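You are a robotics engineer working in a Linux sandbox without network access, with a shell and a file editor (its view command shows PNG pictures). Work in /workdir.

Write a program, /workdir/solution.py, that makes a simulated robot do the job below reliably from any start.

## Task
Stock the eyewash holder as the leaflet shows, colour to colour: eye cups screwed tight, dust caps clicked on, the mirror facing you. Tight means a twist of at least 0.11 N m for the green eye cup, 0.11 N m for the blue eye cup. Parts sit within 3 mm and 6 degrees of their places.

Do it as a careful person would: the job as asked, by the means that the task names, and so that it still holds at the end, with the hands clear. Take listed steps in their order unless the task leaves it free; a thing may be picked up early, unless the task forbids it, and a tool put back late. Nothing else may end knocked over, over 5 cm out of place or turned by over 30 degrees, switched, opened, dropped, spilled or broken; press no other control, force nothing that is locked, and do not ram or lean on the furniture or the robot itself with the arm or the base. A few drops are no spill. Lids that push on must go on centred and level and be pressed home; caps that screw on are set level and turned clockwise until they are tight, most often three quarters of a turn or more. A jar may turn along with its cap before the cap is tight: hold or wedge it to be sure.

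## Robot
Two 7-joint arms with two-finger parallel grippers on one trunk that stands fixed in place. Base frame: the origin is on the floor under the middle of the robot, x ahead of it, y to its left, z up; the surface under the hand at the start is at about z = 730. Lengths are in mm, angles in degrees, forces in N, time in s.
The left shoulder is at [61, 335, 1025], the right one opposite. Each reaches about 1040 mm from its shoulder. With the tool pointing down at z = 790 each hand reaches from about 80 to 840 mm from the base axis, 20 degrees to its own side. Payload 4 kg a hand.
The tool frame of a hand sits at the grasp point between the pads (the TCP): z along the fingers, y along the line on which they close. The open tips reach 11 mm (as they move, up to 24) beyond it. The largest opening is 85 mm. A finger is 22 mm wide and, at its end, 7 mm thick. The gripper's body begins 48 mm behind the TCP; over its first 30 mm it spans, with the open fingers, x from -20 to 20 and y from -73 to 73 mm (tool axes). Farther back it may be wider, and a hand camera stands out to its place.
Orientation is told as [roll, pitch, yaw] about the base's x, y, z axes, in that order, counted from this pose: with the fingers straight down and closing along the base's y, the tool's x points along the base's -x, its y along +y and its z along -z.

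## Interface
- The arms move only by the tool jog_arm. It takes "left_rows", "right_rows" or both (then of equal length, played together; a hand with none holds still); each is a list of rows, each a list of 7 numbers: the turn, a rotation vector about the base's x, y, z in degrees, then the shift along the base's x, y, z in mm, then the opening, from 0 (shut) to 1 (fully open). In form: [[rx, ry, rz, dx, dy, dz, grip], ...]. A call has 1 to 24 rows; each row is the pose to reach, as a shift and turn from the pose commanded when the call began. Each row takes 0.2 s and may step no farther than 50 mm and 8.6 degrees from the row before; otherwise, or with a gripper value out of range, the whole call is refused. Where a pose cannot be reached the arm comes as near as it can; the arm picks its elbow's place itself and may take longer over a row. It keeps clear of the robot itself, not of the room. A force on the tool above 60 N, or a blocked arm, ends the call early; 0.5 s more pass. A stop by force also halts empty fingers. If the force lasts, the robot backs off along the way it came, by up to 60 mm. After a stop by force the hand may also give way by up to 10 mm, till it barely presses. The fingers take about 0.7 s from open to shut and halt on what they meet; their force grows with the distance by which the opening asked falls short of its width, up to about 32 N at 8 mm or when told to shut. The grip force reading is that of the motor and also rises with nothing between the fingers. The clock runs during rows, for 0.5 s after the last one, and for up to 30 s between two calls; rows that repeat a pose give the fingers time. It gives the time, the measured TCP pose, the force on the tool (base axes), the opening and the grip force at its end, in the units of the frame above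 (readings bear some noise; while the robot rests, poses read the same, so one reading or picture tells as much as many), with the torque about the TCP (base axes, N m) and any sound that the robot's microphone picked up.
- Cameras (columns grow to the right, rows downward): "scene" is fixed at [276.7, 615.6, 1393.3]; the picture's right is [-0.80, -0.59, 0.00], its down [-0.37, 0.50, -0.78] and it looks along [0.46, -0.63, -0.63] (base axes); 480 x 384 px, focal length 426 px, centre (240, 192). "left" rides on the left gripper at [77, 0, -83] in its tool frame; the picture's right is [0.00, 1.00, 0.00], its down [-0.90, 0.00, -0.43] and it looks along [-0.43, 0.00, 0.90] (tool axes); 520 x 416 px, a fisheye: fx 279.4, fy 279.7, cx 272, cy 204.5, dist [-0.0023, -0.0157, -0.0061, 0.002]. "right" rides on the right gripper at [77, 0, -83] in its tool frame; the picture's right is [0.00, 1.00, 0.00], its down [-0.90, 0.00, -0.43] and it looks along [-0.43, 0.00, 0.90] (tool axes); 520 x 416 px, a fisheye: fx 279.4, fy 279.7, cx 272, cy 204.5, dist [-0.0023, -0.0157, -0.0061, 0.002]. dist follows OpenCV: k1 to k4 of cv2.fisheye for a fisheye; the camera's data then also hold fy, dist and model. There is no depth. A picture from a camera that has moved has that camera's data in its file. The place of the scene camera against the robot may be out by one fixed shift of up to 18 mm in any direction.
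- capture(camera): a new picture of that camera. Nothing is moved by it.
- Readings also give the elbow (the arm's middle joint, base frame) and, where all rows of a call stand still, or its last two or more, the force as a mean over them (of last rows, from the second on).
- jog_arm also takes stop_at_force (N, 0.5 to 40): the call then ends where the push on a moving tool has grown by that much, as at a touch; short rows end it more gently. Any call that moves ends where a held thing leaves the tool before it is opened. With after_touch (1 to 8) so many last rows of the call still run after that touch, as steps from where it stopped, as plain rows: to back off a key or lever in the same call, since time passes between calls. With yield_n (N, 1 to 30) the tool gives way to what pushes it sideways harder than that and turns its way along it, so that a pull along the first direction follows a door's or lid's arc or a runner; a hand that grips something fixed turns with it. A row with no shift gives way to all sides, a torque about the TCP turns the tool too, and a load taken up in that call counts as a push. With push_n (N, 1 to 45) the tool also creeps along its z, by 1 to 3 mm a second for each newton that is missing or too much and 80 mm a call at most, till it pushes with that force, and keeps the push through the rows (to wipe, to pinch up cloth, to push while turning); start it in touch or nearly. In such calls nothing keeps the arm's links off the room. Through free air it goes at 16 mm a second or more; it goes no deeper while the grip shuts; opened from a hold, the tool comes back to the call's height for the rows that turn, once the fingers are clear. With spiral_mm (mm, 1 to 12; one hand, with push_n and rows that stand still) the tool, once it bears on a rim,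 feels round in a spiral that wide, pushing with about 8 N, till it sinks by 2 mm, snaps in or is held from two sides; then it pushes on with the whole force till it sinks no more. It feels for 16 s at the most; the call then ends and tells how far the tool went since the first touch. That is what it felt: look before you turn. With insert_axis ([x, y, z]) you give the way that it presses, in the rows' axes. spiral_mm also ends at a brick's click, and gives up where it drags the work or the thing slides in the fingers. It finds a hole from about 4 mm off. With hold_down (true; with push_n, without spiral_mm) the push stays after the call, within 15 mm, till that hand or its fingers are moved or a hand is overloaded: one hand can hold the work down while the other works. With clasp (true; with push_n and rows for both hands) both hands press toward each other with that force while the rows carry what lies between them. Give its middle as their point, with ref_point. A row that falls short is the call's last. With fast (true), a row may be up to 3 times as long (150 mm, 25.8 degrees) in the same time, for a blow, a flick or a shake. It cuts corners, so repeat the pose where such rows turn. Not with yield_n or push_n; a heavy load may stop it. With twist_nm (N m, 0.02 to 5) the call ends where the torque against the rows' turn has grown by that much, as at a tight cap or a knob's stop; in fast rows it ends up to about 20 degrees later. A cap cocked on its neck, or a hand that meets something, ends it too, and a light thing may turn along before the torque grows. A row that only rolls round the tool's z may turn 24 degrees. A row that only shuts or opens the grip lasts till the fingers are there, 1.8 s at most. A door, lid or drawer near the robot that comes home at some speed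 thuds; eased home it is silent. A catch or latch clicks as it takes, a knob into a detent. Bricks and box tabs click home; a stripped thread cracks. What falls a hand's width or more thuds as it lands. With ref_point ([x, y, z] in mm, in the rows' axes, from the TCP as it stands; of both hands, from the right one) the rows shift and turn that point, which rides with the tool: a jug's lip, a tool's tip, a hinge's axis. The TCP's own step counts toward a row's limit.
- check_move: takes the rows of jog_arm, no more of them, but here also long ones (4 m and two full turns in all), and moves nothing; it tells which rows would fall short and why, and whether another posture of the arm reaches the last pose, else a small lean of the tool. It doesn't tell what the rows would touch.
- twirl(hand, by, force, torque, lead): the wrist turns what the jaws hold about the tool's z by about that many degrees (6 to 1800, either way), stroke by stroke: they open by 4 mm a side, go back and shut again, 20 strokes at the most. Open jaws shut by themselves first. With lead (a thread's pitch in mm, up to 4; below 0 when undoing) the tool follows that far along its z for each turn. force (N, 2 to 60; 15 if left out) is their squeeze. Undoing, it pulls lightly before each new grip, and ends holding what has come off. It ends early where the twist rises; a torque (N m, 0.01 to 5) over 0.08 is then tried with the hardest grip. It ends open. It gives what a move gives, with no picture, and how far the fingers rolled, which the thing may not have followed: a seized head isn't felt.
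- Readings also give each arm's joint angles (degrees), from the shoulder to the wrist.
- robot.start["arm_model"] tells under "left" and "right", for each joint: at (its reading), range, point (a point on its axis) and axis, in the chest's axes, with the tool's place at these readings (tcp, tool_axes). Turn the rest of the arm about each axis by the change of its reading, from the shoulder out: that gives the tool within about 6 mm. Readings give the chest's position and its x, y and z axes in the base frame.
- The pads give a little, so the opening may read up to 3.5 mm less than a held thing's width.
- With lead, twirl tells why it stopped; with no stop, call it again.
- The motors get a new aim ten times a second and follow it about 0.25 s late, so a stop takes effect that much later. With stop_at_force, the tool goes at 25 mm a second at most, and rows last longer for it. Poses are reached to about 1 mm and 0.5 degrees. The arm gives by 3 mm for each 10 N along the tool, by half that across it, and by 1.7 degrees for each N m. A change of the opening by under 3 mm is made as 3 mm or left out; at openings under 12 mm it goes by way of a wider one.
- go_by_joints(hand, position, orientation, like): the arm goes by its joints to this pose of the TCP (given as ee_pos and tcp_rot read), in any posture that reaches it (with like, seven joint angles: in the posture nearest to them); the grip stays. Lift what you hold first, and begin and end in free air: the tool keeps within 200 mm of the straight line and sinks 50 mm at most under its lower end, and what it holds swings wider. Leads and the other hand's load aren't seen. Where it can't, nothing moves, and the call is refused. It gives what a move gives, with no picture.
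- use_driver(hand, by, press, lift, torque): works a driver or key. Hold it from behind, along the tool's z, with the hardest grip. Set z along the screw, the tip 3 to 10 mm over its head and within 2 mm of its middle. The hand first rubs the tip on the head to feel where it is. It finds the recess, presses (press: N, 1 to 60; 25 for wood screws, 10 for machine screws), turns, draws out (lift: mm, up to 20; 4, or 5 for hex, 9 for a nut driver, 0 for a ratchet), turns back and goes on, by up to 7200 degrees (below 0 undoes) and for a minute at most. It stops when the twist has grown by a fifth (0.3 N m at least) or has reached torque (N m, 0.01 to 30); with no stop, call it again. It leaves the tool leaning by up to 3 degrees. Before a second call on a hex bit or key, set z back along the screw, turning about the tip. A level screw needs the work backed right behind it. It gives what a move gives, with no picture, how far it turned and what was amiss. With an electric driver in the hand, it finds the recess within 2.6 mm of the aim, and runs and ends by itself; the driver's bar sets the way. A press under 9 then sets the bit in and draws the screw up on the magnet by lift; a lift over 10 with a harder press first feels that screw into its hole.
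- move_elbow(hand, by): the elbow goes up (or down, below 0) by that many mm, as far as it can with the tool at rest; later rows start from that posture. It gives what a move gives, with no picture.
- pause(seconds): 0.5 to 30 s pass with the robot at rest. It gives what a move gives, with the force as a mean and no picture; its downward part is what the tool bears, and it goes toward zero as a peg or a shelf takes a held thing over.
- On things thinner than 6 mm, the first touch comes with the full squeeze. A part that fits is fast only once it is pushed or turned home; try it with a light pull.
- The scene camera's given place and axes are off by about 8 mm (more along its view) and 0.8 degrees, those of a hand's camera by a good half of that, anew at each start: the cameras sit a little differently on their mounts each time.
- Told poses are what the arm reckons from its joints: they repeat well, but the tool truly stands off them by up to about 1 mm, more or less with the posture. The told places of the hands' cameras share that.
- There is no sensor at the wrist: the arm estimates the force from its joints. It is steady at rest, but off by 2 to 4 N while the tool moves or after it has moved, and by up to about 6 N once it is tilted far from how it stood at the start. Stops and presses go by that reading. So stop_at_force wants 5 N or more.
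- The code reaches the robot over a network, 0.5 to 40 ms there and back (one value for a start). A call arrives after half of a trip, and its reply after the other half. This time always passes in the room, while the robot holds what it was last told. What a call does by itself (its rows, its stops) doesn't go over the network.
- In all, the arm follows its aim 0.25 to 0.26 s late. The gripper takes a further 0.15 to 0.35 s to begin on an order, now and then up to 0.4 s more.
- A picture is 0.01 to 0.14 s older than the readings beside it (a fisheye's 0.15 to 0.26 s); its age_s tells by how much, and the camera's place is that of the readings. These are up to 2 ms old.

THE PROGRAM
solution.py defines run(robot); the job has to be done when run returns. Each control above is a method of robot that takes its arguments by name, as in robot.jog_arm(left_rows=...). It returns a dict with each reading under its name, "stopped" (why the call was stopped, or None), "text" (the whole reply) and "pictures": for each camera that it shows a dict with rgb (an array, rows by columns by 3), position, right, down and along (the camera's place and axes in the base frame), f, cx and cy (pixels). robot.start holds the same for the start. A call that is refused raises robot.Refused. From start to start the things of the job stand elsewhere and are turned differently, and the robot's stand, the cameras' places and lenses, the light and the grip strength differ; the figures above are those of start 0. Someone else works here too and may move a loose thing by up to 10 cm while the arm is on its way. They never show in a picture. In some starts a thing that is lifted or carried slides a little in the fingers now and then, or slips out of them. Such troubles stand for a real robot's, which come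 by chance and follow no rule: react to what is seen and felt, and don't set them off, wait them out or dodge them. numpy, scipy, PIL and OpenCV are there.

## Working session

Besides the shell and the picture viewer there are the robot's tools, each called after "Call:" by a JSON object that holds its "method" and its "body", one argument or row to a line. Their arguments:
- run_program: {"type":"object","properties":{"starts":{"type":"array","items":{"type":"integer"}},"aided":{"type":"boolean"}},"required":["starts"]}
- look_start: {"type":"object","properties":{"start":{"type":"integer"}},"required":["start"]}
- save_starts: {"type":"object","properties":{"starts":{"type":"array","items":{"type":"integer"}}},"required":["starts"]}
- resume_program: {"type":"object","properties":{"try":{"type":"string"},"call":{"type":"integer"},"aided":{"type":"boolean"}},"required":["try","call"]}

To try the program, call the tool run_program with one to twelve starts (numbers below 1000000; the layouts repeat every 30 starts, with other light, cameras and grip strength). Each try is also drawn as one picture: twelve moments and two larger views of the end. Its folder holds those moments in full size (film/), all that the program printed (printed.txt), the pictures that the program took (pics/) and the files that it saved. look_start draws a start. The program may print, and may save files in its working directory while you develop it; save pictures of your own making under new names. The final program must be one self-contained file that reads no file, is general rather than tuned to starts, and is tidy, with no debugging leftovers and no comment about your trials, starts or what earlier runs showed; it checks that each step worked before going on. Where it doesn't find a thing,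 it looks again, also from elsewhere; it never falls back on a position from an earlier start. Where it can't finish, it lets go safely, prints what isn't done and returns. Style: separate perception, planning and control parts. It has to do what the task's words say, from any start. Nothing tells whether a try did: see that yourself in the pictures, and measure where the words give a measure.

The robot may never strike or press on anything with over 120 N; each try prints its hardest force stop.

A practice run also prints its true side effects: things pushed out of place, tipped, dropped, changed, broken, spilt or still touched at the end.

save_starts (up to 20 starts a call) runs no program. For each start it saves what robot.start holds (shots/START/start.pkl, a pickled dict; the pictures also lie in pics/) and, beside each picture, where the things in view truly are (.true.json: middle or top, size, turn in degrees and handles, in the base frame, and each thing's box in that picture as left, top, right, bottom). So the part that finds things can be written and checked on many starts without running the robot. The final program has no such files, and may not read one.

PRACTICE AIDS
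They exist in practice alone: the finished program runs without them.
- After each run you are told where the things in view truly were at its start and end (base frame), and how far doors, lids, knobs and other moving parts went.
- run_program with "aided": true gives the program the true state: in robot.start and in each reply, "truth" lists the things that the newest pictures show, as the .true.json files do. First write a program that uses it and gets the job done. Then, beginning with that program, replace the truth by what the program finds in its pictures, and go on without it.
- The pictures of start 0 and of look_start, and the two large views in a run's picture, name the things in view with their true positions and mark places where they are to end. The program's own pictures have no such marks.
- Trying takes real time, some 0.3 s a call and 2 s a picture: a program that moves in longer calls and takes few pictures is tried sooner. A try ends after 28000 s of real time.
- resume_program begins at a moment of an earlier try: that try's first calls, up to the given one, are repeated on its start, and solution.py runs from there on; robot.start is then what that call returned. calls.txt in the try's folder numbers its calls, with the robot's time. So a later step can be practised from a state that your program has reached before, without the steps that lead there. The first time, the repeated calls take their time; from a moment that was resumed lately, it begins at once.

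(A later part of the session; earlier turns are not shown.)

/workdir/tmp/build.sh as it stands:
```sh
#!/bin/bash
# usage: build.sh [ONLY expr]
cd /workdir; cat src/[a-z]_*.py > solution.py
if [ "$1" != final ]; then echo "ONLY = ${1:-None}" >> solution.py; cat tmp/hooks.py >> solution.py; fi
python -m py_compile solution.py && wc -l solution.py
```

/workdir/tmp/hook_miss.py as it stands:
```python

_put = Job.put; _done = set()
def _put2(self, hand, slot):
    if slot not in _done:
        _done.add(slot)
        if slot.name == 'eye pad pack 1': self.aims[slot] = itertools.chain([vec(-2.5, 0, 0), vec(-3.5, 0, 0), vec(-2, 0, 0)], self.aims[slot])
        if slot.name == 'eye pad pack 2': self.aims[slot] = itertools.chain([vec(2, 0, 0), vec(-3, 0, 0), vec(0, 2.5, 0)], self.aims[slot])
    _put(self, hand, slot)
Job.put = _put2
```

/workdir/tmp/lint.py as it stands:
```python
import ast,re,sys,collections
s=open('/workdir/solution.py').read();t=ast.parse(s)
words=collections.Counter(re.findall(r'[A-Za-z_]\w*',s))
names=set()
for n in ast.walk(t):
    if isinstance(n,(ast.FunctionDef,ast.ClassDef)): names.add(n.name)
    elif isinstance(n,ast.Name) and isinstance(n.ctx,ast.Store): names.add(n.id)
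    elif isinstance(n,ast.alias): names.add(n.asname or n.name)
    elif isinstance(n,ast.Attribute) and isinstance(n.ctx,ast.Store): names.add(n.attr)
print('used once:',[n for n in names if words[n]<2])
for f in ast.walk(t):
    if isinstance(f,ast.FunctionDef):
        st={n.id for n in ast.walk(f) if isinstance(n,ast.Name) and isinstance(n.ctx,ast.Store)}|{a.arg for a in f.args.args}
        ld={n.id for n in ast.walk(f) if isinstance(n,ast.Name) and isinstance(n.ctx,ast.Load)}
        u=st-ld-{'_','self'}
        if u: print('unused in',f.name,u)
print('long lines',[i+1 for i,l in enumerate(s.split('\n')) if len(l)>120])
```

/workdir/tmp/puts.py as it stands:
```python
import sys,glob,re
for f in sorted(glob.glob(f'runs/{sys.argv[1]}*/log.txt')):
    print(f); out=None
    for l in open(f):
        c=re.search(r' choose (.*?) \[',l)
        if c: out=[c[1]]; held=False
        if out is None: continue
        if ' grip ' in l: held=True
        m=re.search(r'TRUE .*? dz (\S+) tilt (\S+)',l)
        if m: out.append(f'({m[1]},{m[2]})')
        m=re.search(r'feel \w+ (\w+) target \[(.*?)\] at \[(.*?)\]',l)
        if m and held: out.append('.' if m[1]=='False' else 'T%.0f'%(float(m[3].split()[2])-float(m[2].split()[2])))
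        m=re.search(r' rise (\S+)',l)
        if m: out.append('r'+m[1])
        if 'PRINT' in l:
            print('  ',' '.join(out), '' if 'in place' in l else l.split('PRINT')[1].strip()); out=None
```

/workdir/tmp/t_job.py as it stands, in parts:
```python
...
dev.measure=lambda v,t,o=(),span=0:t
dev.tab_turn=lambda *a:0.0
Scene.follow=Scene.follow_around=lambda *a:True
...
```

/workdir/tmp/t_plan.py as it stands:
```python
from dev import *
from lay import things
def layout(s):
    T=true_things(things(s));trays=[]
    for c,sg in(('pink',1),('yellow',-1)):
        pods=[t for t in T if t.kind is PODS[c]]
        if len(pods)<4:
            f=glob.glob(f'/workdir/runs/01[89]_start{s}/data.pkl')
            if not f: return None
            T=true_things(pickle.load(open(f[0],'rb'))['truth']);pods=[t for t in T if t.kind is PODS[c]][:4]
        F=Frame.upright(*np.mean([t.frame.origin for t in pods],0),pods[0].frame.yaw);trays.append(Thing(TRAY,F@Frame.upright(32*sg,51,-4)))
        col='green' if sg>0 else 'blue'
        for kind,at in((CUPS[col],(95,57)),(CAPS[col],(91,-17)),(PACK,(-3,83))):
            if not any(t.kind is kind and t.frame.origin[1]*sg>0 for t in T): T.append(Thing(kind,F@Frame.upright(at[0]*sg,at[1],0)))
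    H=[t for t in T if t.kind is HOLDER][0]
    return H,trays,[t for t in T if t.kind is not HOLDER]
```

```bash
cd /workdir && sed -i 's/^dev.tab_turn=lambda \*a:0.0/dev.tab_turn=dev.rise_in_hand=lambda *a:0.0/' tmp/t_job.py && tmp/build.sh "[15,16]" && cat tmp/hook_miss.py >> solution.py
```

```text
2081 solution.py
```

Call:
{"method": "run_program", "body": {
  "starts": [918,921,664],
  "aided": true
}}

```text
start 918: the program ran to its end; ended at 284 s after 215 calls; force stops 0; side effects: none; picture: runs/048_start918/film.png
truly, at the start (base frame, mm): eyewash holder middle [673.0, 76.0, 786.0], turned -171.0 degrees; green eyewash bottle middle [895.0, 357.0, 795.0], turned 67.0 degrees; pink pod middle [557.0, 311.0, 775.0], turned -85.0 degrees; pink pod middle [552.0, 360.0, 775.0], turned -85.0 degrees; pink pod middle [606.0, 315.0, 775.0], turned -85.0 degrees; pink pod middle [602.0, 365.0, 775.0], turned -85.0 degrees; eye pad pack middle [662.0, 348.0, 765.0], turned -85.0 degrees; blue eyewash bottle middle [900.0, -259.0, 795.0], turned -78.0 degrees; yellow pod middle [556.0, -270.0, 775.0], turned -98.0 degrees; yellow pod middle [549.0, -320.0, 775.0], turned -98.0 degrees; yellow pod middle [605.0, -277.0, 775.0], turned -98.0 degrees; yellow pod middle [598.0, -326.0, 775.0], turned -98.0 degrees; eye pad pack middle [659.0, -312.0, 765.0], turned -98.0 degrees; mirror middle [717.0, 358.0, 793.0], turned -85.0 degrees; green eye cup middle [644.0, 248.0, 755.0], turned -85.0 degrees; green dust cap middle [570.0, 245.0, 743.0], turned -85.0 degrees
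truly, at the end (base frame, mm): eyewash holder middle [582.0, 18.0, 786.0], turned -90.0 degrees; green eyewash bottle middle [895.0, 357.0, 795.0], turned 67.0 degrees; pink pod middle [557.0, 310.0, 775.0], turned -85.0 degrees; pink pod middle [552.0, 360.0, 775.0], turned -85.0 degrees; pink pod middle [606.0, 315.0, 775.0], turned -85.0 degrees; pink pod middle [602.0, 365.0, 775.0], turned -85.0 degrees; eye pad pack middle [537.0, 130.0, 769.0], turned -90.0 degrees; blue eyewash bottle middle [900.0, -259.0, 795.0], turned -78.0 degrees; yellow pod middle [556.0, -270.0, 775.0], turned -98.0 degrees; yellow pod middle [549.0, -320.0, 775.0], turned -98.0 degrees; yellow pod middle [605.0, -277.0, 775.0], turned -97.0 degrees; yellow pod middle [598.0, -326.0, 775.0], turned -98.0 degrees; eye pad pack middle [535.0, -94.0, 769.0], turned -90.0 degrees; mirror middle [717.0, 358.0, 793.0], turned -85.0 degrees; green eye cup middle [644.0, 248.0, 755.0], turned -85.0 degrees; green dust cap middle [570.0, 245.0, 743.0], turned -85.0 degrees
eye pad pack 2: it has moved in the fingers.
The holder is stocked.
time 284.2 cpu 12

start 921: the program ran to its end; ended at 189 s after 140 calls; force stops 0; side effects: none; picture: runs/048_start921/film.png
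truly, at the start (base frame, mm): eyewash holder middle [650.0, 33.0, 786.0], turned -4.0 degrees; green eyewash bottle middle [779.0, 192.0, 795.0], turned -103.0 degrees; pink pod middle [597.0, 373.0, 775.0], turned -96.0 degrees; pink pod middle [602.0, 423.0, 775.0], turned -96.0 degrees; pink pod middle [647.0, 368.0, 775.0], turned -96.0 degrees; pink pod middle [652.0, 418.0, 775.0], turned -96.0 degrees; eye pad pack middle [707.0, 390.0, 765.0], turned -96.0 degrees; blue eyewash bottle middle [894.0, -179.0, 795.0], turned -142.0 degrees; yellow pod middle [545.0, -320.0, 775.0], turned -77.0 degrees; yellow pod middle [557.0, -368.0, 775.0], turned -77.0 degrees; yellow pod middle [594.0, -308.0, 775.0], turned -77.0 degrees; yellow pod middle [605.0, -357.0, 775.0], turned -77.0 degrees; eye pad pack middle [657.0, -322.0, 765.0], turned -77.0 degrees; mirror middle [764.0, 389.0, 793.0], turned -96.0 degrees; green eye cup middle [671.0, 295.0, 755.0], turned -96.0 degrees; green dust cap middle [598.0, 307.0, 743.0], turned -96.0 degrees
truly, at the end (base frame, mm): eyewash holder middle [582.0, 17.0, 786.0], turned -90.0 degrees; green eyewash bottle middle [779.0, 192.0, 795.0], turned -103.0 degrees; pink pod middle [597.0, 373.0, 775.0], turned -96.0 degrees; pink pod middle [602.0, 423.0, 775.0], turned -96.0 degrees; pink pod middle [647.0, 368.0, 775.0], turned -96.0 degrees; pink pod middle [652.0, 418.0, 775.0], turned -96.0 degrees; eye pad pack middle [536.0, 130.0, 769.0], turned -90.0 degrees; blue eyewash bottle middle [894.0, -179.0, 795.0], turned -142.0 degrees; yellow pod middle [545.0, -320.0, 775.0], turned -77.0 degrees; yellow pod middle [557.0, -368.0, 775.0], turned -77.0 degrees; yellow pod middle [594.0, -308.0, 775.0],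 turned -77.0 degrees; yellow pod middle [605.0, -357.0, 775.0], turned -77.0 degrees; eye pad pack middle [535.0, -94.0, 769.0], turned -90.0 degrees; mirror middle [764.0, 389.0, 793.0], turned -96.0 degrees; green eye cup middle [671.0, 295.0, 755.0], turned -96.0 degrees; green dust cap middle [598.0, 307.0, 743.0], turned -96.0 degrees
The holder is stocked.
time 189.4 cpu 10

start 664: the program ran to its end; ended at 211 s after 159 calls; force stops 0; side effects: none; picture: runs/048_start664/film.png
truly, at the start (base frame, mm): eyewash holder middle [672.0, -47.0, 786.0], turned -15.0 degrees; green eyewash bottle middle [831.0, 181.0, 795.0], turned 132.0 degrees; pink pod middle [595.0, 283.0, 775.0], turned -82.0 degrees; pink pod middle [588.0, 332.0, 775.0], turned -82.0 degrees; pink pod middle [644.0, 290.0, 775.0], turned -82.0 degrees; pink pod middle [637.0, 339.0, 775.0], turned -82.0 degrees; eye pad pack middle [698.0, 325.0, 765.0], turned -82.0 degrees; blue eyewash bottle middle [729.0, -253.0, 799.0], turned 113.0 degrees; yellow pod middle [547.0, -309.0, 775.0], turned -98.0 degrees; yellow pod middle [540.0, -359.0, 775.0], turned -98.0 degrees; yellow pod middle [597.0, -316.0, 775.0], turned -98.0 degrees; yellow pod middle [589.0, -366.0, 775.0], turned -98.0 degrees; eye pad pack middle [650.0, -353.0, 765.0], turned -98.0 degrees; mirror middle [756.0, 338.0, 793.0], turned -82.0 degrees; green eye cup middle [685.0, 225.0, 755.0], turned -82.0 degrees; green dust cap middle [612.0, 219.0, 743.0], turned -82.0 degrees
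truly, at the end (base frame, mm): eyewash holder middle [582.0, -16.0, 786.0], turned -90.0 degrees; green eyewash bottle middle [831.0, 181.0, 795.0], turned 132.0 degrees; pink pod middle [595.0, 283.0, 775.0], turned -82.0 degrees; pink pod middle [588.0, 332.0, 775.0], turned -82.0 degrees; pink pod middle [644.0, 290.0, 775.0], turned -86.0 degrees; pink pod middle [637.0, 339.0, 775.0], turned -82.0 degrees; eye pad pack middle [535.0, 96.0, 769.0], turned -90.0 degrees; blue eyewash bottle middle [729.0, -253.0, 799.0], turned 113.0 degrees; yellow pod middle [547.0, -309.0, 775.0], turned -98.0 degrees; yellow pod middle [540.0, -359.0, 775.0], turned -98.0 degrees; yellow pod middle [597.0, -316.0, 775.0], turned -98.0 degrees; yellow pod middle [589.0, -366.0, 775.0], turned -98.0 degrees; eye pad pack middle [535.0, -128.0, 769.0], turned -90.0 degrees; mirror middle [756.0, 338.0, 793.0], turned -82.0 degrees; green eye cup middle [685.0, 225.0, 755.0], turned -82.0 degrees; green dust cap middle [612.0, 219.0, 743.0], turned -82.0 degrees
The holder is stocked.
time 210.9 cpu 10
```

```bash
cd /workdir && python tmp/puts.py 048; export OMP_NUM_THREADS=1; (timeout 550 python tmp/t_job.py 0 2>&1 | cut -c1-200 | head -20 ) & (timeout 550 python tmp/t_job.py 1 2>&1 | cut -c1-200 | head -20); wait
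```

```text
runs/048_start664/log.txt
   eye pad pack (-0.1,0) r-4.4 (-1.9,2) r-5.7 . (-2.2,2) r-5.9 . (-2.2,2) r-5.9 T8 (-0.6,0) r-4.7 
   eye pad pack (-0.2,0) r-4.3 (0.1,0) r-4.3 . (0.3,0) r-4.3 T9 (0.2,0) r-3.8 T8 (0.3,2) r-4.0 T8 (0.2,2) r-3.7 . (0.8,2) r-3.5 T5 (0.5,1) r-3.1 
runs/048_start918/log.txt
   eye pad pack (-0.1,0) r-4.1 (-0.6,0) r-3.9 . (-0.6,0) r-4.0 T8 (-0.8,2) r-4.2 . (0.2,2) r-3.7 . (2.7,0) r-0.9 
   eye pad pack (-0.1,0) r-3.2 (-0.2,0) r-3.6 . (-0.5,0) r-3.3 . (5.9,1) r3.2 eye pad pack 2: it has moved in the fingers.
   eye pad pack (-0.3,0) r-3.1 (0.4,0) r-3.4 . (-0.0,0) r-3.3 T8 (0.6,2) r-2.5 T8 (0.4,2) r-2.0 . (0.6,1) r-1.7 T4 (1.7,0) r-0.8 
runs/048_start921/log.txt
   eye pad pack (-0.1,0) r-3.3 (0.2,0) r-3.3 . (0.2,0) r-3.0 . (0.5,0) r-3.1 T6 (0.2,0) r-2.6 
   eye pad pack (0.3,0) r-3.6 (-0.3,0) r-3.5 . (-0.4,0) r-3.8 T8 (0.3,0) r-3.6 T9 (0.0,0) r-3.2 . (0.2,0) r-3.4 T6 (0.1,0) r-3.5 
1 9s [] [] []
3 8s [] [] []
5 9s [] [] []
7 9s [] [] []
9 9s [] [] []
11 9s [] [] []
13 9s [] [] []
15 9s [] [] []
17 9s [] [] []
19 9s [] [] []
21 10s [] [] []
23 10s [] [] []
25 9s [] [] []
27 9s [] [] []
29 11s [] [] []
0 10s [] [] []
2 9s [] [] []
4 9s [] [] []
6 10s [] [] []
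8 9s [] [] []
10 9s [] [] []
12 9s [] [] []
14 10s [] [] []
16 10s [] [] []
18 9s [] [] []
20 9s [] [] []
22 10s [] [] []
24 10s [] [] []
26 10s [] [] []
28 10s [] [] []
```

```bash
cd /workdir && tmp/build.sh final && python tmp/lint.py; cp solution.py tmp/final_v4.py; rm -rf tmp/src_v4; cp -r src tmp/src_v4; tail -5 solution.py; awk 'length>120' solution.py | wc -l
```

```text
2005 solution.py
used once: ['__matmul__']
long lines []


def run(robot):
    missing = Job(robot).run()
    print("Not done: " + ", ".join(missing) if missing else "The holder is stocked.")
0
```

Call:
{"method": "run_program", "body": {
  "starts": [922,923,924,925,926,927,928,929,930,931,932,933]
}}

```text
start 922: the program ran to its end; ended at 1012 s after 675 calls; force stops 0; side effects: none; picture: runs/049_start922/film.png
truly, at the start (base frame, mm): eyewash holder middle [682.0, -46.0, 786.0], turned 32.0 degrees; green eyewash bottle middle [827.0, 276.0, 795.0], turned -36.0 degrees; pink pod middle [551.0, 267.0, 775.0], turned -92.0 degrees; pink pod middle [552.0, 317.0, 775.0], turned -92.0 degrees; pink pod middle [601.0, 265.0, 775.0], turned -92.0 degrees; pink pod middle [602.0, 315.0, 775.0], turned -92.0 degrees; eye pad pack middle [660.0, 292.0, 765.0], turned -92.0 degrees; blue eyewash bottle middle [737.0, -392.0, 799.0], turned -78.0 degrees; yellow pod middle [572.0, -364.0, 775.0], turned -91.0 degrees; yellow pod middle [571.0, -414.0, 775.0], turned -91.0 degrees; yellow pod middle [622.0, -364.0, 775.0], turned -91.0 degrees; yellow pod middle [621.0, -414.0, 775.0], turned -91.0 degrees; eye pad pack middle [679.0, -393.0, 765.0], turned -91.0 degrees; mirror middle [716.0, 295.0, 793.0], turned -92.0 degrees; green eye cup middle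 [631.0, 194.0, 755.0], turned -92.0 degrees; green dust cap middle [557.0, 200.0, 743.0], turned -92.0 degrees
truly, at the end (base frame, mm): eyewash holder middle [581.0, -21.0, 786.0], turned -90.0 degrees; green eyewash bottle middle [597.0, 92.0, 803.0], turned -20.0 degrees; pink pod middle [535.0, 33.0, 779.0], turned -90.0 degrees; pink pod middle [535.0, -3.0, 779.0], turned -89.0 degrees; pink pod middle [535.0, -75.0, 779.0], turned -90.0 degrees; pink pod middle [535.0, -39.0, 779.0], turned -90.0 degrees; eye pad pack middle [534.0, 92.0, 769.0], turned -90.0 degrees; blue eyewash bottle middle [598.0, -133.0, 803.0], turned -125.0 degrees; yellow pod middle [575.0, -74.0, 779.0], turned -90.0 degrees; yellow pod middle [575.0, 33.0, 779.0], turned -89.0 degrees; yellow pod middle [575.0, -3.0, 779.0], turned -90.0 degrees; yellow pod middle [575.0, -39.0, 779.0], turned -90.0 degrees; eye pad pack middle [535.0, -132.0, 769.0], turned -90.0 degrees; mirror middle [625.0, -21.0, 797.0], turned -90.0 degrees; green eye cup middle [597.0, 92.0, 875.0], turned -73.0 degrees; green dust cap middle [597.0, 92.0, 896.0], turned -151.0 degrees
The green bottle is in place.
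The blue bottle is in place.
The green eye cup is in place.
The blue eye cup is in place.
The green dust cap is in place.
The blue dust cap is in place.
The mirror is in place.
The yellow pod 1 is in place.
The yellow pod 2 is in place.
The yellow pod 3 is in place.
The yellow pod 4 is in place.
The pink pod 1 is in place.
The pink pod 2 is in place.
The pink pod 3 is in place.
The pink pod 4 is in place.
The eye pad pack 1 is in place.
The eye pad pack 2 is in place.
The holder is stocked.

start 923: the program ran to its end; ended at 1041 s after 697 calls; force stops 0; side effects: none; picture: runs/049_start923/film.png
truly, at the start (base frame, mm): eyewash holder middle [661.0, 57.0, 786.0], turned 164.0 degrees; green eyewash bottle middle [904.0, 318.0, 795.0], turned -154.0 degrees; pink pod middle [546.0, 348.0, 775.0], turned -93.0 degrees; pink pod middle [549.0, 398.0, 775.0], turned -93.0 degrees; pink pod middle [596.0, 346.0, 775.0], turned -93.0 degrees; pink pod middle [599.0, 395.0, 775.0], turned -93.0 degrees; eye pad pack middle [655.0, 370.0, 765.0], turned -93.0 degrees; blue eyewash bottle middle [820.0, -116.0, 795.0], turned -72.0 degrees; yellow pod middle [556.0, -307.0, 775.0], turned -88.0 degrees; yellow pod middle [558.0, -357.0, 775.0], turned -88.0 degrees; yellow pod middle [606.0, -306.0, 775.0], turned -88.0 degrees; yellow pod middle [608.0, -356.0, 775.0], turned -88.0 degrees; eye pad pack middle [665.0, -332.0, 765.0], turned -88.0 degrees; mirror middle [712.0, 372.0, 793.0], turned -93.0 degrees; green eye cup middle [624.0, 274.0, 755.0], turned -93.0 degrees; green dust cap middle [550.0, 282.0, 743.0], turned -93.0 degrees
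truly, at the end (base frame, mm): eyewash holder middle [582.0, 8.0, 786.0], turned -90.0 degrees; green eyewash bottle middle [599.0, 119.0, 803.0], turned -143.0 degrees; pink pod middle [537.0, -47.0, 779.0], turned -90.0 degrees; pink pod middle [536.0, -11.0, 779.0], turned -90.0 degrees; pink pod middle [536.0, 61.0, 779.0], turned -85.0 degrees; pink pod middle [536.0, 25.0, 779.0], turned -90.0 degrees; eye pad pack middle [537.0, 119.0, 769.0], turned -90.0 degrees; blue eyewash bottle middle [599.0, -104.0, 803.0], turned -85.0 degrees; yellow pod middle [576.0, -46.0, 779.0], turned -91.0 degrees; yellow pod middle [576.0, -10.0, 779.0], turned -89.0 degrees; yellow pod middle [576.0, 26.0, 779.0], turned -89.0 degrees; yellow pod middle [576.0, 61.0, 779.0], turned -90.0 degrees; eye pad pack middle [536.0, -105.0, 769.0], turned -90.0 degrees; mirror middle [626.0, 8.0, 797.0], turned -90.0 degrees; green eye cup middle [599.0, 119.0, 875.0], turned -91.0 degrees; green dust cap middle [599.0, 119.0, 896.0], turned -50.0 degrees
The green bottle is in place.
The blue bottle is in place.
The green eye cup is in place.
The blue eye cup is in place.
The green dust cap is in place.
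The blue dust cap is in place.
The mirror is in place.
The yellow pod 1 is in place.
The yellow pod 2 is in place.
The yellow pod 3 is in place.
The yellow pod 4 is in place.
The pink pod 1 is in place.
The pink pod 2 is in place.
The pink pod 3 is in place.
The pink pod 4 is in place.
The eye pad pack 1 is in place.
The eye pad pack 2 is in place.
The holder is stocked.

start 924: the program ran to its end; ended at 1014 s after 668 calls; force stops 0; side effects: none; picture: runs/049_start924/film.png
truly, at the start (base frame, mm): eyewash holder middle [673.0, -86.0, 786.0], turned 7.0 degrees; green eyewash bottle middle [889.0, 206.0, 795.0], turned 18.0 degrees; pink pod middle [561.0, 274.0, 775.0], turned -92.0 degrees; pink pod middle [563.0, 324.0, 775.0], turned -92.0 degrees; pink pod middle [611.0, 272.0, 775.0], turned -92.0 degrees; pink pod middle [613.0, 322.0, 775.0], turned -92.0 degrees; eye pad pack middle [670.0, 298.0, 765.0], turned -92.0 degrees; blue eyewash bottle middle [777.0, -238.0, 795.0], turned 151.0 degrees; yellow pod middle [581.0, -387.0, 775.0], turned -73.0 degrees; yellow pod middle [596.0, -435.0, 775.0], turned -73.0 degrees; yellow pod middle [629.0, -372.0, 775.0], turned -73.0 degrees; yellow pod middle [644.0, -420.0, 775.0], turned -73.0 degrees; eye pad pack middle [693.0, -383.0, 765.0], turned -73.0 degrees; mirror middle [726.0, 301.0, 793.0], turned -92.0 degrees; green eye cup middle [640.0, 201.0, 755.0], turned -92.0 degrees; green dust cap middle [566.0, 208.0, 743.0], turned -92.0 degrees
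truly, at the end (base frame, mm): eyewash holder middle [583.0, -22.0, 786.0], turned -90.0 degrees; green eyewash bottle middle [600.0, 91.0, 803.0], turned 35.0 degrees; pink pod middle [537.0, 33.0, 779.0], turned -90.0 degrees; pink pod middle [537.0, -39.0, 779.0], turned -90.0 degrees; pink pod middle [537.0, -75.0, 779.0], turned -90.0 degrees; pink pod middle [537.0, -4.0, 779.0], turned -90.0 degrees; eye pad pack middle [536.0, 90.0, 769.0], turned -90.0 degrees; blue eyewash bottle middle [599.0, -134.0, 803.0], turned 149.0 degrees; yellow pod middle [577.0, -75.0, 779.0], turned -90.0 degrees; yellow pod middle [577.0, 32.0, 779.0], turned -90.0 degrees; yellow pod middle [577.0, -4.0, 779.0], turned -90.0 degrees; yellow pod middle [577.0, -39.0, 779.0], turned -90.0 degrees; eye pad pack middle [537.0, -133.0, 769.0], turned -90.0 degrees; mirror middle [627.0, -21.0, 797.0], turned -90.0 degrees; green eye cup middle [600.0, 91.0, 875.0], turned -73.0 degrees; green dust cap middle [600.0, 91.0, 896.0], turned -150.0 degrees
The green bottle is in place.
The blue bottle is in place.
The green eye cup is in place.
The blue eye cup is in place.
The green dust cap is in place.
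The blue dust cap is in place.
The mirror is in place.
The yellow pod 1 is in place.
The yellow pod 2 is in place.
The yellow pod 3 is in place.
The yellow pod 4 is in place.
The pink pod 1 is in place.
The pink pod 2 is in place.
The pink pod 3 is in place.
The pink pod 4 is in place.
The eye pad pack 1 is in place.
The eye pad pack 2 is in place.
The holder is stocked.

start 925: the program ran to its end; ended at 988 s after 667 calls; force stops 0; side effects: none; picture: runs/049_start925/film.png
truly, at the start (base frame, mm): eyewash holder middle [598.0, -58.0, 786.0], turned -152.0 degrees; green eyewash bottle middle [778.0, 270.0, 795.0], turned -16.0 degrees; pink pod middle [447.0, 243.0, 775.0], turned -95.0 degrees; pink pod middle [452.0, 292.0, 775.0], turned -95.0 degrees; pink pod middle [497.0, 238.0, 775.0], turned -95.0 degrees; pink pod middle [502.0, 288.0, 775.0], turned -95.0 degrees; eye pad pack middle [557.0, 260.0, 765.0], turned -95.0 degrees; blue eyewash bottle middle [634.0, -369.0, 799.0], turned -115.0 degrees; yellow pod middle [465.0, -336.0, 775.0], turned -97.0 degrees; yellow pod middle [459.0, -386.0, 775.0], turned -97.0 degrees; yellow pod middle [515.0, -342.0, 775.0], turned -97.0 degrees; yellow pod middle [509.0, -392.0, 775.0], turned -97.0 degrees; eye pad pack middle [569.0, -377.0, 765.0], turned -97.0 degrees; mirror middle [614.0, 260.0, 793.0], turned -95.0 degrees; green eye cup middle [522.0, 165.0, 755.0], turned -95.0 degrees; green dust cap middle [449.0, 176.0, 743.0], turned -95.0 degrees
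truly, at the end (base frame, mm): eyewash holder middle [582.0, -58.0, 786.0], turned -90.0 degrees; green eyewash bottle middle [598.0, 54.0, 803.0], turned 30.0 degrees; pink pod middle [536.0, -112.0, 779.0], turned -91.0 degrees; pink pod middle [536.0, -76.0, 779.0], turned -90.0 degrees; pink pod middle [536.0, -4.0, 779.0], turned -89.0 degrees; pink pod middle [536.0, -40.0, 779.0], turned -90.0 degrees; eye pad pack middle [536.0, 54.0, 769.0], turned -90.0 degrees; blue eyewash bottle middle [599.0, -170.0, 803.0], turned -93.0 degrees; yellow pod middle [576.0, -112.0, 779.0], turned -91.0 degrees; yellow pod middle [576.0, -4.0, 779.0], turned -90.0 degrees; yellow pod middle [576.0, -40.0, 779.0], turned -89.0 degrees; yellow pod middle [576.0, -76.0, 779.0], turned -91.0 degrees; eye pad pack middle [536.0, -170.0, 769.0], turned -90.0 degrees; mirror middle [626.0, -58.0, 797.0], turned -90.0 degrees; green eye cup middle [598.0, 54.0, 875.0], turned -89.0 degrees; green dust cap middle [598.0, 54.0, 896.0], turned -46.0 degrees
The green bottle is in place.
The blue bottle is in place.
The green eye cup is in place.
The blue eye cup is in place.
The green dust cap is in place.
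The blue dust cap is in place.
The mirror is in place.
The yellow pod 1 is in place.
The yellow pod 2 is in place.
The yellow pod 3 is in place.
The yellow pod 4 is in place.
The pink pod 1 is in place.
The pink pod 2 is in place.
The pink pod 3 is in place.
The pink pod 4 is in place.
The eye pad pack 1 is in place.
The eye pad pack 2 is in place.
The holder is stocked.

start 926: the program ran to its end; ended at 1053 s after 679 calls; force stops 0; side effects: none; picture: runs/049_start926/film.png
truly, at the start (base frame, mm): eyewash holder middle [667.0, -14.0, 786.0], turned -2.0 degrees; green eyewash bottle middle [804.0, 319.0, 795.0], turned 61.0 degrees; pink pod middle [543.0, 312.0, 775.0], turned -92.0 degrees; pink pod middle [545.0, 362.0, 775.0], turned -92.0 degrees; pink pod middle [593.0, 310.0, 775.0], turned -92.0 degrees; pink pod middle [595.0, 360.0, 775.0], turned -92.0 degrees; eye pad pack middle [652.0, 336.0, 765.0], turned -92.0 degrees; blue eyewash bottle middle [791.0, -143.0, 795.0], turned 112.0 degrees; yellow pod middle [539.0, -313.0, 775.0], turned -97.0 degrees; yellow pod middle [533.0, -362.0, 775.0], turned -97.0 degrees; yellow pod middle [589.0, -319.0, 775.0], turned -97.0 degrees; yellow pod middle [583.0, -368.0, 775.0], turned -97.0 degrees; eye pad pack middle [643.0, -354.0, 765.0], turned -97.0 degrees; mirror middle [709.0, 339.0, 793.0], turned -92.0 degrees; green eye cup middle [622.0, 239.0, 755.0], turned -92.0 degrees; green dust cap middle [548.0, 246.0, 743.0], turned -92.0 degrees
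truly, at the end (base frame, mm): eyewash holder middle [583.0, -1.0, 786.0], turned -90.0 degrees; green eyewash bottle middle [599.0, 110.0, 803.0], turned 102.0 degrees; pink pod middle [537.0, 53.0, 779.0], turned -90.0 degrees; pink pod middle [537.0, -20.0, 779.0], turned -90.0 degrees; pink pod middle [538.0, -55.0, 779.0], turned -93.0 degrees; pink pod middle [537.0, 17.0, 779.0], turned -90.0 degrees; eye pad pack middle [537.0, 110.0, 769.0], turned -90.0 degrees; blue eyewash bottle middle [599.0, -114.0, 803.0], turned 97.0 degrees; yellow pod middle [577.0, 52.0, 779.0], turned -89.0 degrees; yellow pod middle [577.0, 17.0, 779.0], turned -92.0 degrees; yellow pod middle [577.0, -55.0, 779.0], turned -89.0 degrees; yellow pod middle [577.0, -20.0, 779.0], turned -91.0 degrees; eye pad pack middle [537.0, -114.0, 769.0], turned -90.0 degrees; mirror middle [627.0, -2.0, 797.0], turned -90.0 degrees; green eye cup middle [599.0, 110.0, 875.0], turned -89.0 degrees; green dust cap middle [599.0, 110.0, 896.0], turned -41.0 degrees
The green bottle is in place.
The blue bottle is in place.
The green eye cup is in place.
The blue eye cup is in place.
The green dust cap is in place.
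The blue dust cap is in place.
The mirror is in place.
The yellow pod 1 is in place.
The yellow pod 2 is in place.
The yellow pod 3 is in place.
The yellow pod 4 is in place.
The pink pod 1 is in place.
The pink pod 2 is in place.
The pink pod 3 is in place.
The pink pod 4 is in place.
The eye pad pack 1 is in place.
The eye pad pack 2 is in place.
The holder is stocked.

start 927: the program ran to its end; ended at 1008 s after 679 calls; force stops 0; side effects: none; picture: runs/049_start927/film.png
truly, at the start (base frame, mm): eyewash holder middle [561.0, 0.0, 786.0], turned 3.0 degrees; green eyewash bottle middle [772.0, 318.0, 795.0], turned 97.0 degrees; pink pod middle [454.0, 277.0, 775.0], turned -83.0 degrees; pink pod middle [448.0, 326.0, 775.0], turned -83.0 degrees; pink pod middle [504.0, 283.0, 775.0], turned -83.0 degrees; pink pod middle [497.0, 333.0, 775.0], turned -83.0 degrees; eye pad pack middle [558.0, 318.0, 765.0], turned -83.0 degrees; blue eyewash bottle middle [706.0, -242.0, 795.0], turned -123.0 degrees; yellow pod middle [427.0, -333.0, 775.0], turned -84.0 degrees; yellow pod middle [432.0, -383.0, 775.0], turned -84.0 degrees; yellow pod middle [476.0, -328.0, 775.0], turned -84.0 degrees; yellow pod middle [482.0, -377.0, 775.0], turned -84.0 degrees; eye pad pack middle [537.0, -349.0, 765.0], turned -84.0 degrees; mirror middle [613.0, 330.0, 793.0], turned -83.0 degrees; green eye cup middle [545.0, 218.0, 755.0], turned -83.0 degrees; green dust cap middle [471.0, 212.0, 743.0], turned -83.0 degrees
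truly, at the end (base frame, mm): eyewash holder middle [580.0, -9.0, 786.0], turned -90.0 degrees; green eyewash bottle middle [597.0, 102.0, 803.0], turned 126.0 degrees; pink pod middle [534.0, -63.0, 779.0], turned -90.0 degrees; pink pod middle [534.0, -27.0, 779.0], turned -90.0 degrees; pink pod middle [534.0, 45.0, 779.0], turned -90.0 degrees; pink pod middle [534.0, 9.0, 779.0], turned -89.0 degrees; eye pad pack middle [534.0, 103.0, 769.0], turned -90.0 degrees; blue eyewash bottle middle [596.0, -121.0, 803.0], turned -108.0 degrees; yellow pod middle [575.0, -27.0, 779.0], turned -90.0 degrees; yellow pod middle [574.0, 45.0, 779.0], turned -90.0 degrees; yellow pod middle [575.0, -63.0, 779.0], turned -89.0 degrees; yellow pod middle [575.0, 9.0, 779.0], turned -88.0 degrees; eye pad pack middle [534.0, -121.0, 769.0], turned -90.0 degrees; mirror middle [624.0, -9.0, 797.0], turned -90.0 degrees; green eye cup middle [597.0, 102.0, 875.0], turned -73.0 degrees; green dust cap middle [597.0, 102.0, 896.0], turned -52.0 degrees
The green bottle is in place.
The blue bottle is in place.
The green eye cup is in place.
The blue eye cup is in place.
The green dust cap is in place.
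The blue dust cap is in place.
The mirror is in place.
The yellow pod 1 is in place.
The yellow pod 2 is in place.
The yellow pod 3 is in place.
The yellow pod 4 is in place.
The pink pod 1 is in place.
The pink pod 2 is in place.
The pink pod 3 is in place.
The pink pod 4 is in place.
The eye pad pack 1 is in place.
The eye pad pack 2 is in place.
The holder is stocked.

start 928: the program ran to its end; ended at 1024 s after 693 calls; force stops 0; side effects: none; picture: runs/049_start928/film.png
truly, at the start (base frame, mm): eyewash holder middle [735.0, -130.0, 786.0], turned 144.0 degrees; green eyewash bottle middle [934.0, 180.0, 795.0], turned 101.0 degrees; pink pod middle [542.0, 174.0, 775.0], turned -97.0 degrees; pink pod middle [548.0, 224.0, 775.0], turned -97.0 degrees; pink pod middle [592.0, 168.0, 775.0], turned -97.0 degrees; pink pod middle [598.0, 218.0, 775.0], turned -97.0 degrees; eye pad pack middle [653.0, 189.0, 765.0], turned -97.0 degrees; blue eyewash bottle middle [859.0, -423.0, 795.0], turned -12.0 degrees; yellow pod middle [544.0, -456.0, 775.0], turned -89.0 degrees; yellow pod middle [545.0, -506.0, 775.0], turned -89.0 degrees; yellow pod middle [594.0, -454.0, 775.0], turned -89.0 degrees; yellow pod middle [595.0, -504.0, 775.0], turned -89.0 degrees; eye pad pack middle [653.0, -481.0, 765.0], turned -89.0 degrees; mirror middle [709.0, 187.0, 793.0], turned -97.0 degrees; green eye cup middle [615.0, 95.0, 755.0], turned -97.0 degrees; green dust cap middle [542.0, 108.0, 743.0], turned -97.0 degrees
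truly, at the end (base frame, mm): eyewash holder middle [583.0, -134.0, 786.0], turned -90.0 degrees; green eyewash bottle middle [599.0, -21.0, 803.0], turned 102.0 degrees; pink pod middle [537.0, -80.0, 779.0], turned -89.0 degrees; pink pod middle [537.0, -152.0, 779.0], turned -89.0 degrees; pink pod middle [537.0, -188.0, 779.0], turned -89.0 degrees; pink pod middle [537.0, -116.0, 779.0], turned -88.0 degrees; eye pad pack middle [537.0, -22.0, 769.0], turned -90.0 degrees; blue eyewash bottle middle [599.0, -246.0, 803.0], turned -41.0 degrees; yellow pod middle [577.0, -188.0, 779.0], turned -90.0 degrees; yellow pod middle [577.0, -80.0, 779.0], turned -88.0 degrees; yellow pod middle [577.0, -116.0, 779.0], turned -90.0 degrees; yellow pod middle [577.0, -152.0, 779.0], turned -90.0 degrees; eye pad pack middle [536.0, -246.0, 769.0], turned -90.0 degrees; mirror middle [627.0, -133.0, 797.0], turned -90.0 degrees; green eye cup middle [599.0, -21.0, 875.0], turned -89.0 degrees; green dust cap middle [599.0, -21.0, 896.0], turned -45.0 degrees
The green bottle is in place.
The blue bottle is in place.
The green eye cup is in place.
The blue eye cup is in place.
The green dust cap is in place.
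The blue dust cap is in place.
The mirror is in place.
The yellow pod 1 is in place.
The yellow pod 2 is in place.
The yellow pod 3 is in place.
The yellow pod 4 is in place.
The pink pod 1 is in place.
The pink pod 2 is in place.
The pink pod 3 is in place.
The pink pod 4 is in place.
The eye pad pack 1 is in place.
The eye pad pack 2 is in place.
The holder is stocked.

start 929: the program ran to its end; ended at 1071 s after 738 calls; force stops 0; side effects: none; picture: runs/049_start929/film.png
truly, at the start (base frame, mm): eyewash holder middle [605.0, -77.0, 786.0], turned -6.0 degrees; green eyewash bottle middle [776.0, 89.0, 795.0], turned 69.0 degrees; pink pod middle [517.0, 269.0, 775.0], turned -89.0 degrees; pink pod middle [516.0, 319.0, 775.0], turned -89.0 degrees; pink pod middle [567.0, 270.0, 775.0], turned -89.0 degrees; pink pod middle [566.0, 320.0, 775.0], turned -89.0 degrees; eye pad pack middle [625.0, 298.0, 765.0], turned -89.0 degrees; blue eyewash bottle middle [714.0, -364.0, 799.0], turned 54.0 degrees; yellow pod middle [533.0, -417.0, 775.0], turned -97.0 degrees; yellow pod middle [527.0, -467.0, 775.0], turned -97.0 degrees; yellow pod middle [582.0, -423.0, 775.0], turned -97.0 degrees; yellow pod middle [576.0, -473.0, 775.0], turned -97.0 degrees; eye pad pack middle [636.0, -458.0, 765.0], turned -97.0 degrees; mirror middle [681.0, 304.0, 793.0], turned -89.0 degrees; green eye cup middle [599.0, 200.0, 755.0], turned -89.0 degrees; green dust cap middle [525.0, 203.0, 743.0], turned -89.0 degrees
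truly, at the end (base frame, mm): eyewash holder middle [583.0, -38.0, 786.0], turned -90.0 degrees; green eyewash bottle middle [599.0, 75.0, 803.0], turned 80.0 degrees; pink pod middle [537.0, 16.0, 779.0], turned -89.0 degrees; pink pod middle [537.0, -20.0, 779.0], turned -90.0 degrees; pink pod middle [536.0, -91.0, 779.0], turned -89.0 degrees; pink pod middle [536.0, -55.0, 779.0], turned -89.0 degrees; eye pad pack middle [536.0, 75.0, 769.0], turned -90.0 degrees; blue eyewash bottle middle [598.0, -150.0, 803.0], turned 14.0 degrees; yellow pod middle [576.0, -92.0, 779.0], turned -91.0 degrees; yellow pod middle [577.0, 16.0, 779.0], turned -91.0 degrees; yellow pod middle [577.0, -20.0, 779.0], turned -90.0 degrees; yellow pod middle [577.0, -56.0, 779.0], turned -90.0 degrees; eye pad pack middle [536.0, -149.0, 769.0], turned -90.0 degrees; mirror middle [627.0, -37.0, 797.0], turned -90.0 degrees; green eye cup middle [599.0, 75.0, 875.0], turned -88.0 degrees; green dust cap middle [599.0, 75.0, 896.0], turned -45.0 degrees
The green bottle is in place.
The blue bottle is in place.
The green eye cup is in place.
The blue eye cup is in place.
The green dust cap is in place.
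The blue dust cap is in place.
The mirror is in place.
The yellow pod 1 is in place.
The yellow pod 2 is in place.
The yellow pod 3 is in place.
The yellow pod 4 is in place.
The pink pod 1 is in place.
The pink pod 2 is in place.
The pink pod 3 is in place.
The pink pod 4 is in place.
eye pad pack 1: it has moved in the fingers.
The eye pad pack 1 is in place.
The eye pad pack 2 is in place.
The holder is stocked.

start 930: the program ran to its end; ended at 998 s after 665 calls; force stops 0; side effects: none; picture: runs/049_start930/film.png
truly, at the start (base frame, mm): eyewash holder middle [633.0, -18.0, 786.0], turned 106.0 degrees; green eyewash bottle middle [834.0, 162.0, 795.0], turned 68.0 degrees; pink pod middle [569.0, 313.0, 775.0], turned -89.0 degrees; pink pod middle [568.0, 363.0, 775.0], turned -89.0 degrees; pink pod middle [619.0, 314.0, 775.0], turned -89.0 degrees; pink pod middle [618.0, 364.0, 775.0], turned -89.0 degrees; eye pad pack middle [676.0, 343.0, 765.0], turned -89.0 degrees; blue eyewash bottle middle [838.0, -145.0, 795.0], turned -111.0 degrees; yellow pod middle [582.0, -332.0, 775.0], turned -102.0 degrees; yellow pod middle [571.0, -381.0, 775.0], turned -102.0 degrees; yellow pod middle [630.0, -343.0, 775.0], turned -102.0 degrees; yellow pod middle [620.0, -392.0, 775.0], turned -102.0 degrees; eye pad pack middle [681.0, -383.0, 765.0], turned -102.0 degrees; mirror middle [732.0, 350.0, 793.0], turned -89.0 degrees; green eye cup middle [652.0, 245.0, 755.0], turned -89.0 degrees; green dust cap middle [578.0, 247.0, 743.0], turned -89.0 degrees
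truly, at the end (base frame, mm): eyewash holder middle [583.0, -9.0, 786.0], turned -90.0 degrees; green eyewash bottle middle [599.0, 103.0, 803.0], turned 81.0 degrees; pink pod middle [537.0, 45.0, 779.0], turned -90.0 degrees; pink pod middle [536.0, -27.0, 779.0], turned -90.0 degrees; pink pod middle [536.0, -63.0, 779.0], turned -90.0 degrees; pink pod middle [536.0, 9.0, 779.0], turned -90.0 degrees; eye pad pack middle [537.0, 103.0, 769.0], turned -90.0 degrees; blue eyewash bottle middle [598.0, -122.0, 803.0], turned -126.0 degrees; yellow pod middle [577.0, 45.0, 779.0], turned -91.0 degrees; yellow pod middle [576.0, 9.0, 779.0], turned -90.0 degrees; yellow pod middle [576.0, -63.0, 779.0], turned -91.0 degrees; yellow pod middle [576.0, -27.0, 779.0], turned -90.0 degrees; eye pad pack middle [536.0, -122.0, 769.0], turned -91.0 degrees; mirror middle [626.0, -10.0, 797.0], turned -90.0 degrees; green eye cup middle [599.0, 103.0, 875.0], turned -91.0 degrees; green dust cap middle [599.0, 103.0, 896.0], turned -44.0 degrees
The green bottle is in place.
The blue bottle is in place.
The green eye cup is in place.
The blue eye cup is in place.
The green dust cap is in place.
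The blue dust cap is in place.
The mirror is in place.
The yellow pod 1 is in place.
The yellow pod 2 is in place.
The yellow pod 3 is in place.
The yellow pod 4 is in place.
The pink pod 1 is in place.
The pink pod 2 is in place.
The pink pod 3 is in place.
The pink pod 4 is in place.
The eye pad pack 1 is in place.
The eye pad pack 2 is in place.
The holder is stocked.

start 931: the program ran to its end; ended at 1033 s after 686 calls; force stops 0; side effects: none; picture: runs/049_start931/film.png
truly, at the start (base frame, mm): eyewash holder middle [594.0, 20.0, 786.0], turned 41.0 degrees; green eyewash bottle middle [654.0, 308.0, 799.0], turned -88.0 degrees; pink pod middle [498.0, 365.0, 775.0], turned -88.0 degrees; pink pod middle [496.0, 415.0, 775.0], turned -88.0 degrees; pink pod middle [548.0, 367.0, 775.0], turned -88.0 degrees; pink pod middle [546.0, 417.0, 775.0], turned -88.0 degrees; eye pad pack middle [604.0, 397.0, 765.0], turned -88.0 degrees; blue eyewash bottle middle [786.0, -222.0, 795.0], turned 108.0 degrees; yellow pod middle [441.0, -279.0, 775.0], turned -100.0 degrees; yellow pod middle [432.0, -328.0, 775.0], turned -100.0 degrees; yellow pod middle [490.0, -288.0, 775.0], turned -100.0 degrees; yellow pod middle [481.0, -337.0, 775.0], turned -100.0 degrees; eye pad pack middle [542.0, -325.0, 765.0], turned -100.0 degrees; mirror middle [661.0, 404.0, 793.0], turned -88.0 degrees; green eye cup middle [582.0, 298.0, 755.0], turned -88.0 degrees; green dust cap middle [508.0, 299.0, 743.0], turned -88.0 degrees
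truly, at the end (base frame, mm): eyewash holder middle [581.0, 20.0, 786.0], turned -90.0 degrees; green eyewash bottle middle [596.0, 132.0, 803.0], turned -103.0 degrees; pink pod middle [534.0, 74.0, 779.0], turned -89.0 degrees; pink pod middle [535.0, 2.0, 779.0], turned -90.0 degrees; pink pod middle [535.0, -34.0, 779.0], turned -90.0 degrees; pink pod middle [535.0, 37.0, 779.0], turned -89.0 degrees; eye pad pack middle [534.0, 131.0, 769.0], turned -89.0 degrees; blue eyewash bottle middle [598.0, -92.0, 803.0], turned 108.0 degrees; yellow pod middle [576.0, -34.0, 779.0], turned -90.0 degrees; yellow pod middle [575.0, 1.0, 779.0], turned -89.0 degrees; yellow pod middle [574.0, 74.0, 779.0], turned -90.0 degrees; yellow pod middle [575.0, 37.0, 779.0], turned -90.0 degrees; eye pad pack middle [535.0, -93.0, 769.0], turned -90.0 degrees; mirror middle [625.0, 20.0, 797.0], turned -90.0 degrees; green eye cup middle [596.0, 132.0, 875.0], turned -88.0 degrees; green dust cap middle [596.0, 132.0, 896.0], turned -43.0 degrees
The green bottle is in place.
The blue bottle is in place.
The green eye cup is in place.
The blue eye cup is in place.
The green dust cap is in place.
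The blue dust cap is in place.
The mirror is in place.
The yellow pod 1 is in place.
The yellow pod 2 is in place.
The yellow pod 3 is in place.
The yellow pod 4 is in place.
The pink pod 1 is in place.
The pink pod 2 is in place.
The pink pod 3 is in place.
The pink pod 4 is in place.
The eye pad pack 1 is in place.
The eye pad pack 2 is in place.
The holder is stocked.

start 932: the program ran to its end; ended at 1024 s after 679 calls; force stops 0; side effects: none; picture: runs/049_start932/film.png
truly, at the start (base frame, mm): eyewash holder middle [716.0, 44.0, 786.0], turned 19.0 degrees; green eyewash bottle middle [852.0, 371.0, 795.0], turned -26.0 degrees; pink pod middle [547.0, 308.0, 775.0], turned -92.0 degrees; pink pod middle [549.0, 358.0, 775.0], turned -92.0 degrees; pink pod middle [597.0, 306.0, 775.0], turned -92.0 degrees; pink pod middle [599.0, 356.0, 775.0], turned -92.0 degrees; eye pad pack middle [656.0, 332.0, 765.0], turned -92.0 degrees; blue eyewash bottle middle [806.0, -139.0, 795.0], turned -15.0 degrees; yellow pod middle [529.0, -254.0, 775.0], turned -95.0 degrees; yellow pod middle [525.0, -304.0, 775.0], turned -95.0 degrees; yellow pod middle [579.0, -258.0, 775.0], turned -95.0 degrees; yellow pod middle [575.0, -308.0, 775.0], turned -95.0 degrees; eye pad pack middle [634.0, -291.0, 765.0], turned -95.0 degrees; mirror middle [713.0, 335.0, 793.0], turned -92.0 degrees; green eye cup middle [627.0, 235.0, 755.0], turned -92.0 degrees; green dust cap middle [553.0, 242.0, 743.0], turned -92.0 degrees
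truly, at the end (base frame, mm): eyewash holder middle [583.0, 34.0, 786.0], turned -90.0 degrees; green eyewash bottle middle [598.0, 146.0, 803.0], turned -10.0 degrees; pink pod middle [537.0, 88.0, 779.0], turned -87.0 degrees; pink pod middle [537.0, 16.0, 779.0], turned -90.0 degrees; pink pod middle [537.0, -20.0, 779.0], turned -89.0 degrees; pink pod middle [537.0, 52.0, 779.0], turned -90.0 degrees; eye pad pack middle [536.0, 146.0, 769.0], turned -90.0 degrees; blue eyewash bottle middle [599.0, -78.0, 803.0], turned -31.0 degrees; yellow pod middle [576.0, 88.0, 779.0], turned -90.0 degrees; yellow pod middle [577.0, 52.0, 779.0], turned -89.0 degrees; yellow pod middle [576.0, -20.0, 779.0], turned -90.0 degrees; yellow pod middle [577.0, 16.0, 779.0], turned -92.0 degrees; eye pad pack middle [536.0, -78.0, 769.0], turned -90.0 degrees; mirror middle [627.0, 34.0, 797.0], turned -90.0 degrees; green eye cup middle [598.0, 146.0, 875.0], turned -29.0 degrees; green dust cap middle [598.0, 146.0, 896.0], turned -150.0 degrees
The green bottle is in place.
The blue bottle is in place.
The green eye cup is in place.
The blue eye cup is in place.
The green dust cap is in place.
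The blue dust cap is in place.
The mirror is in place.
The yellow pod 1 is in place.
The yellow pod 2 is in place.
The yellow pod 3 is in place.
The yellow pod 4 is in place.
The pink pod 1 is in place.
The pink pod 2 is in place.
The pink pod 3 is in place.
The pink pod 4 is in place.
The eye pad pack 1 is in place.
The eye pad pack 2 is in place.
The holder is stocked.

start 933: the program ran to its end; ended at 985 s after 666 calls; force stops 0; side effects: none; picture: runs/049_start933/film.png
truly, at the start (base frame, mm): eyewash holder middle [558.0, 47.0, 786.0], turned -1.0 degrees; green eyewash bottle middle [627.0, 203.0, 799.0], turned 70.0 degrees; pink pod middle [453.0, 265.0, 775.0], turned -89.0 degrees; pink pod middle [452.0, 315.0, 775.0], turned -89.0 degrees; pink pod middle [503.0, 265.0, 775.0], turned -89.0 degrees; pink pod middle [502.0, 315.0, 775.0], turned -89.0 degrees; eye pad pack middle [561.0, 294.0, 765.0], turned -89.0 degrees; blue eyewash bottle middle [710.0, -191.0, 795.0], turned 180.0 degrees; yellow pod middle [433.0, -327.0, 775.0], turned -91.0 degrees; yellow pod middle [432.0, -377.0, 775.0], turned -91.0 degrees; yellow pod middle [483.0, -328.0, 775.0], turned -91.0 degrees; yellow pod middle [482.0, -378.0, 775.0], turned -91.0 degrees; eye pad pack middle [540.0, -357.0, 765.0], turned -91.0 degrees; mirror middle [617.0, 300.0, 793.0], turned -89.0 degrees; green eye cup middle [536.0, 196.0, 755.0], turned -89.0 degrees; green dust cap middle [462.0, 199.0, 743.0], turned -89.0 degrees
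truly, at the end (base frame, mm): eyewash holder middle [583.0, -25.0, 786.0], turned -90.0 degrees; green eyewash bottle middle [599.0, 87.0, 803.0], turned 12.0 degrees; pink pod middle [537.0, -79.0, 779.0], turned -90.0 degrees; pink pod middle [537.0, -43.0, 779.0], turned -90.0 degrees; pink pod middle [537.0, 29.0, 779.0], turned -89.0 degrees; pink pod middle [537.0, -7.0, 779.0], turned -90.0 degrees; eye pad pack middle [536.0, 87.0, 769.0], turned -90.0 degrees; blue eyewash bottle middle [599.0, -138.0, 803.0], turned -179.0 degrees; yellow pod middle [577.0, -79.0, 779.0], turned -91.0 degrees; yellow pod middle [577.0, -43.0, 779.0], turned -90.0 degrees; yellow pod middle [576.0, 29.0, 779.0], turned -90.0 degrees; yellow pod middle [577.0, -7.0, 779.0], turned -88.0 degrees; eye pad pack middle [536.0, -136.0, 769.0], turned -90.0 degrees; mirror middle [627.0, -25.0, 797.0], turned -90.0 degrees; green eye cup middle [599.0, 87.0, 875.0], turned -40.0 degrees; green dust cap middle [599.0, 87.0, 896.0], turned -52.0 degrees
The green bottle is in place.
The blue bottle is in place.
The green eye cup is in place.
The blue eye cup is in place.
The green dust cap is in place.
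The blue dust cap is in place.
The mirror is in place.
The yellow pod 1 is in place.
The yellow pod 2 is in place.
The yellow pod 3 is in place.
The yellow pod 4 is in place.
The pink pod 1 is in place.
The pink pod 2 is in place.
The pink pod 3 is in place.
The pink pod 4 is in place.
The eye pad pack 1 is in place.
The eye pad pack 2 is in place.
The holder is stocked.
```

```bash
cd /workdir && cat tmp/ends.py; python tmp/ends.py 049; ls runs/049_start922 runs/049_start922/film
```

```text
import sys,glob,numpy as np,cv2
from PIL import Image
ims=[]
for d in sorted(glob.glob(f'/workdir/runs/{sys.argv[1]}_*')):
    p=sorted(glob.glob(d+'/pics/*.png'),key=lambda p:int(p.split('/')[-1].split('_')[0]))[-1]
    im=np.array(Image.open(p).convert('RGB')).astype(float)[10:310,60:480]
    im=np.clip(im*min(2.2,200/np.percentile(im,97)),0,255).astype('uint8').copy()
    cv2.putText(im,d.split('start')[-1],(5,20),0,.6,(255,0,0),2);ims.append(im)
while len(ims)%3: ims.append(ims[0]*0)
Image.fromarray(np.vstack([np.hstack(ims[i:i+3]) for i in range(0,len(ims),3)])).save('/workdir/tmp/a.png')
runs/049_start922:
calls.txt
film
film.png
pics
printed.txt
solution.py

runs/049_start922/film:
00_0s.png
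01_30s.png
02_78s.png
03_100s.png
04_141s.png
05_176s.png
06_307s.png
07_422s.png
08_579s.png
09_717s.png
10_931s.png
11_1012s.png
```

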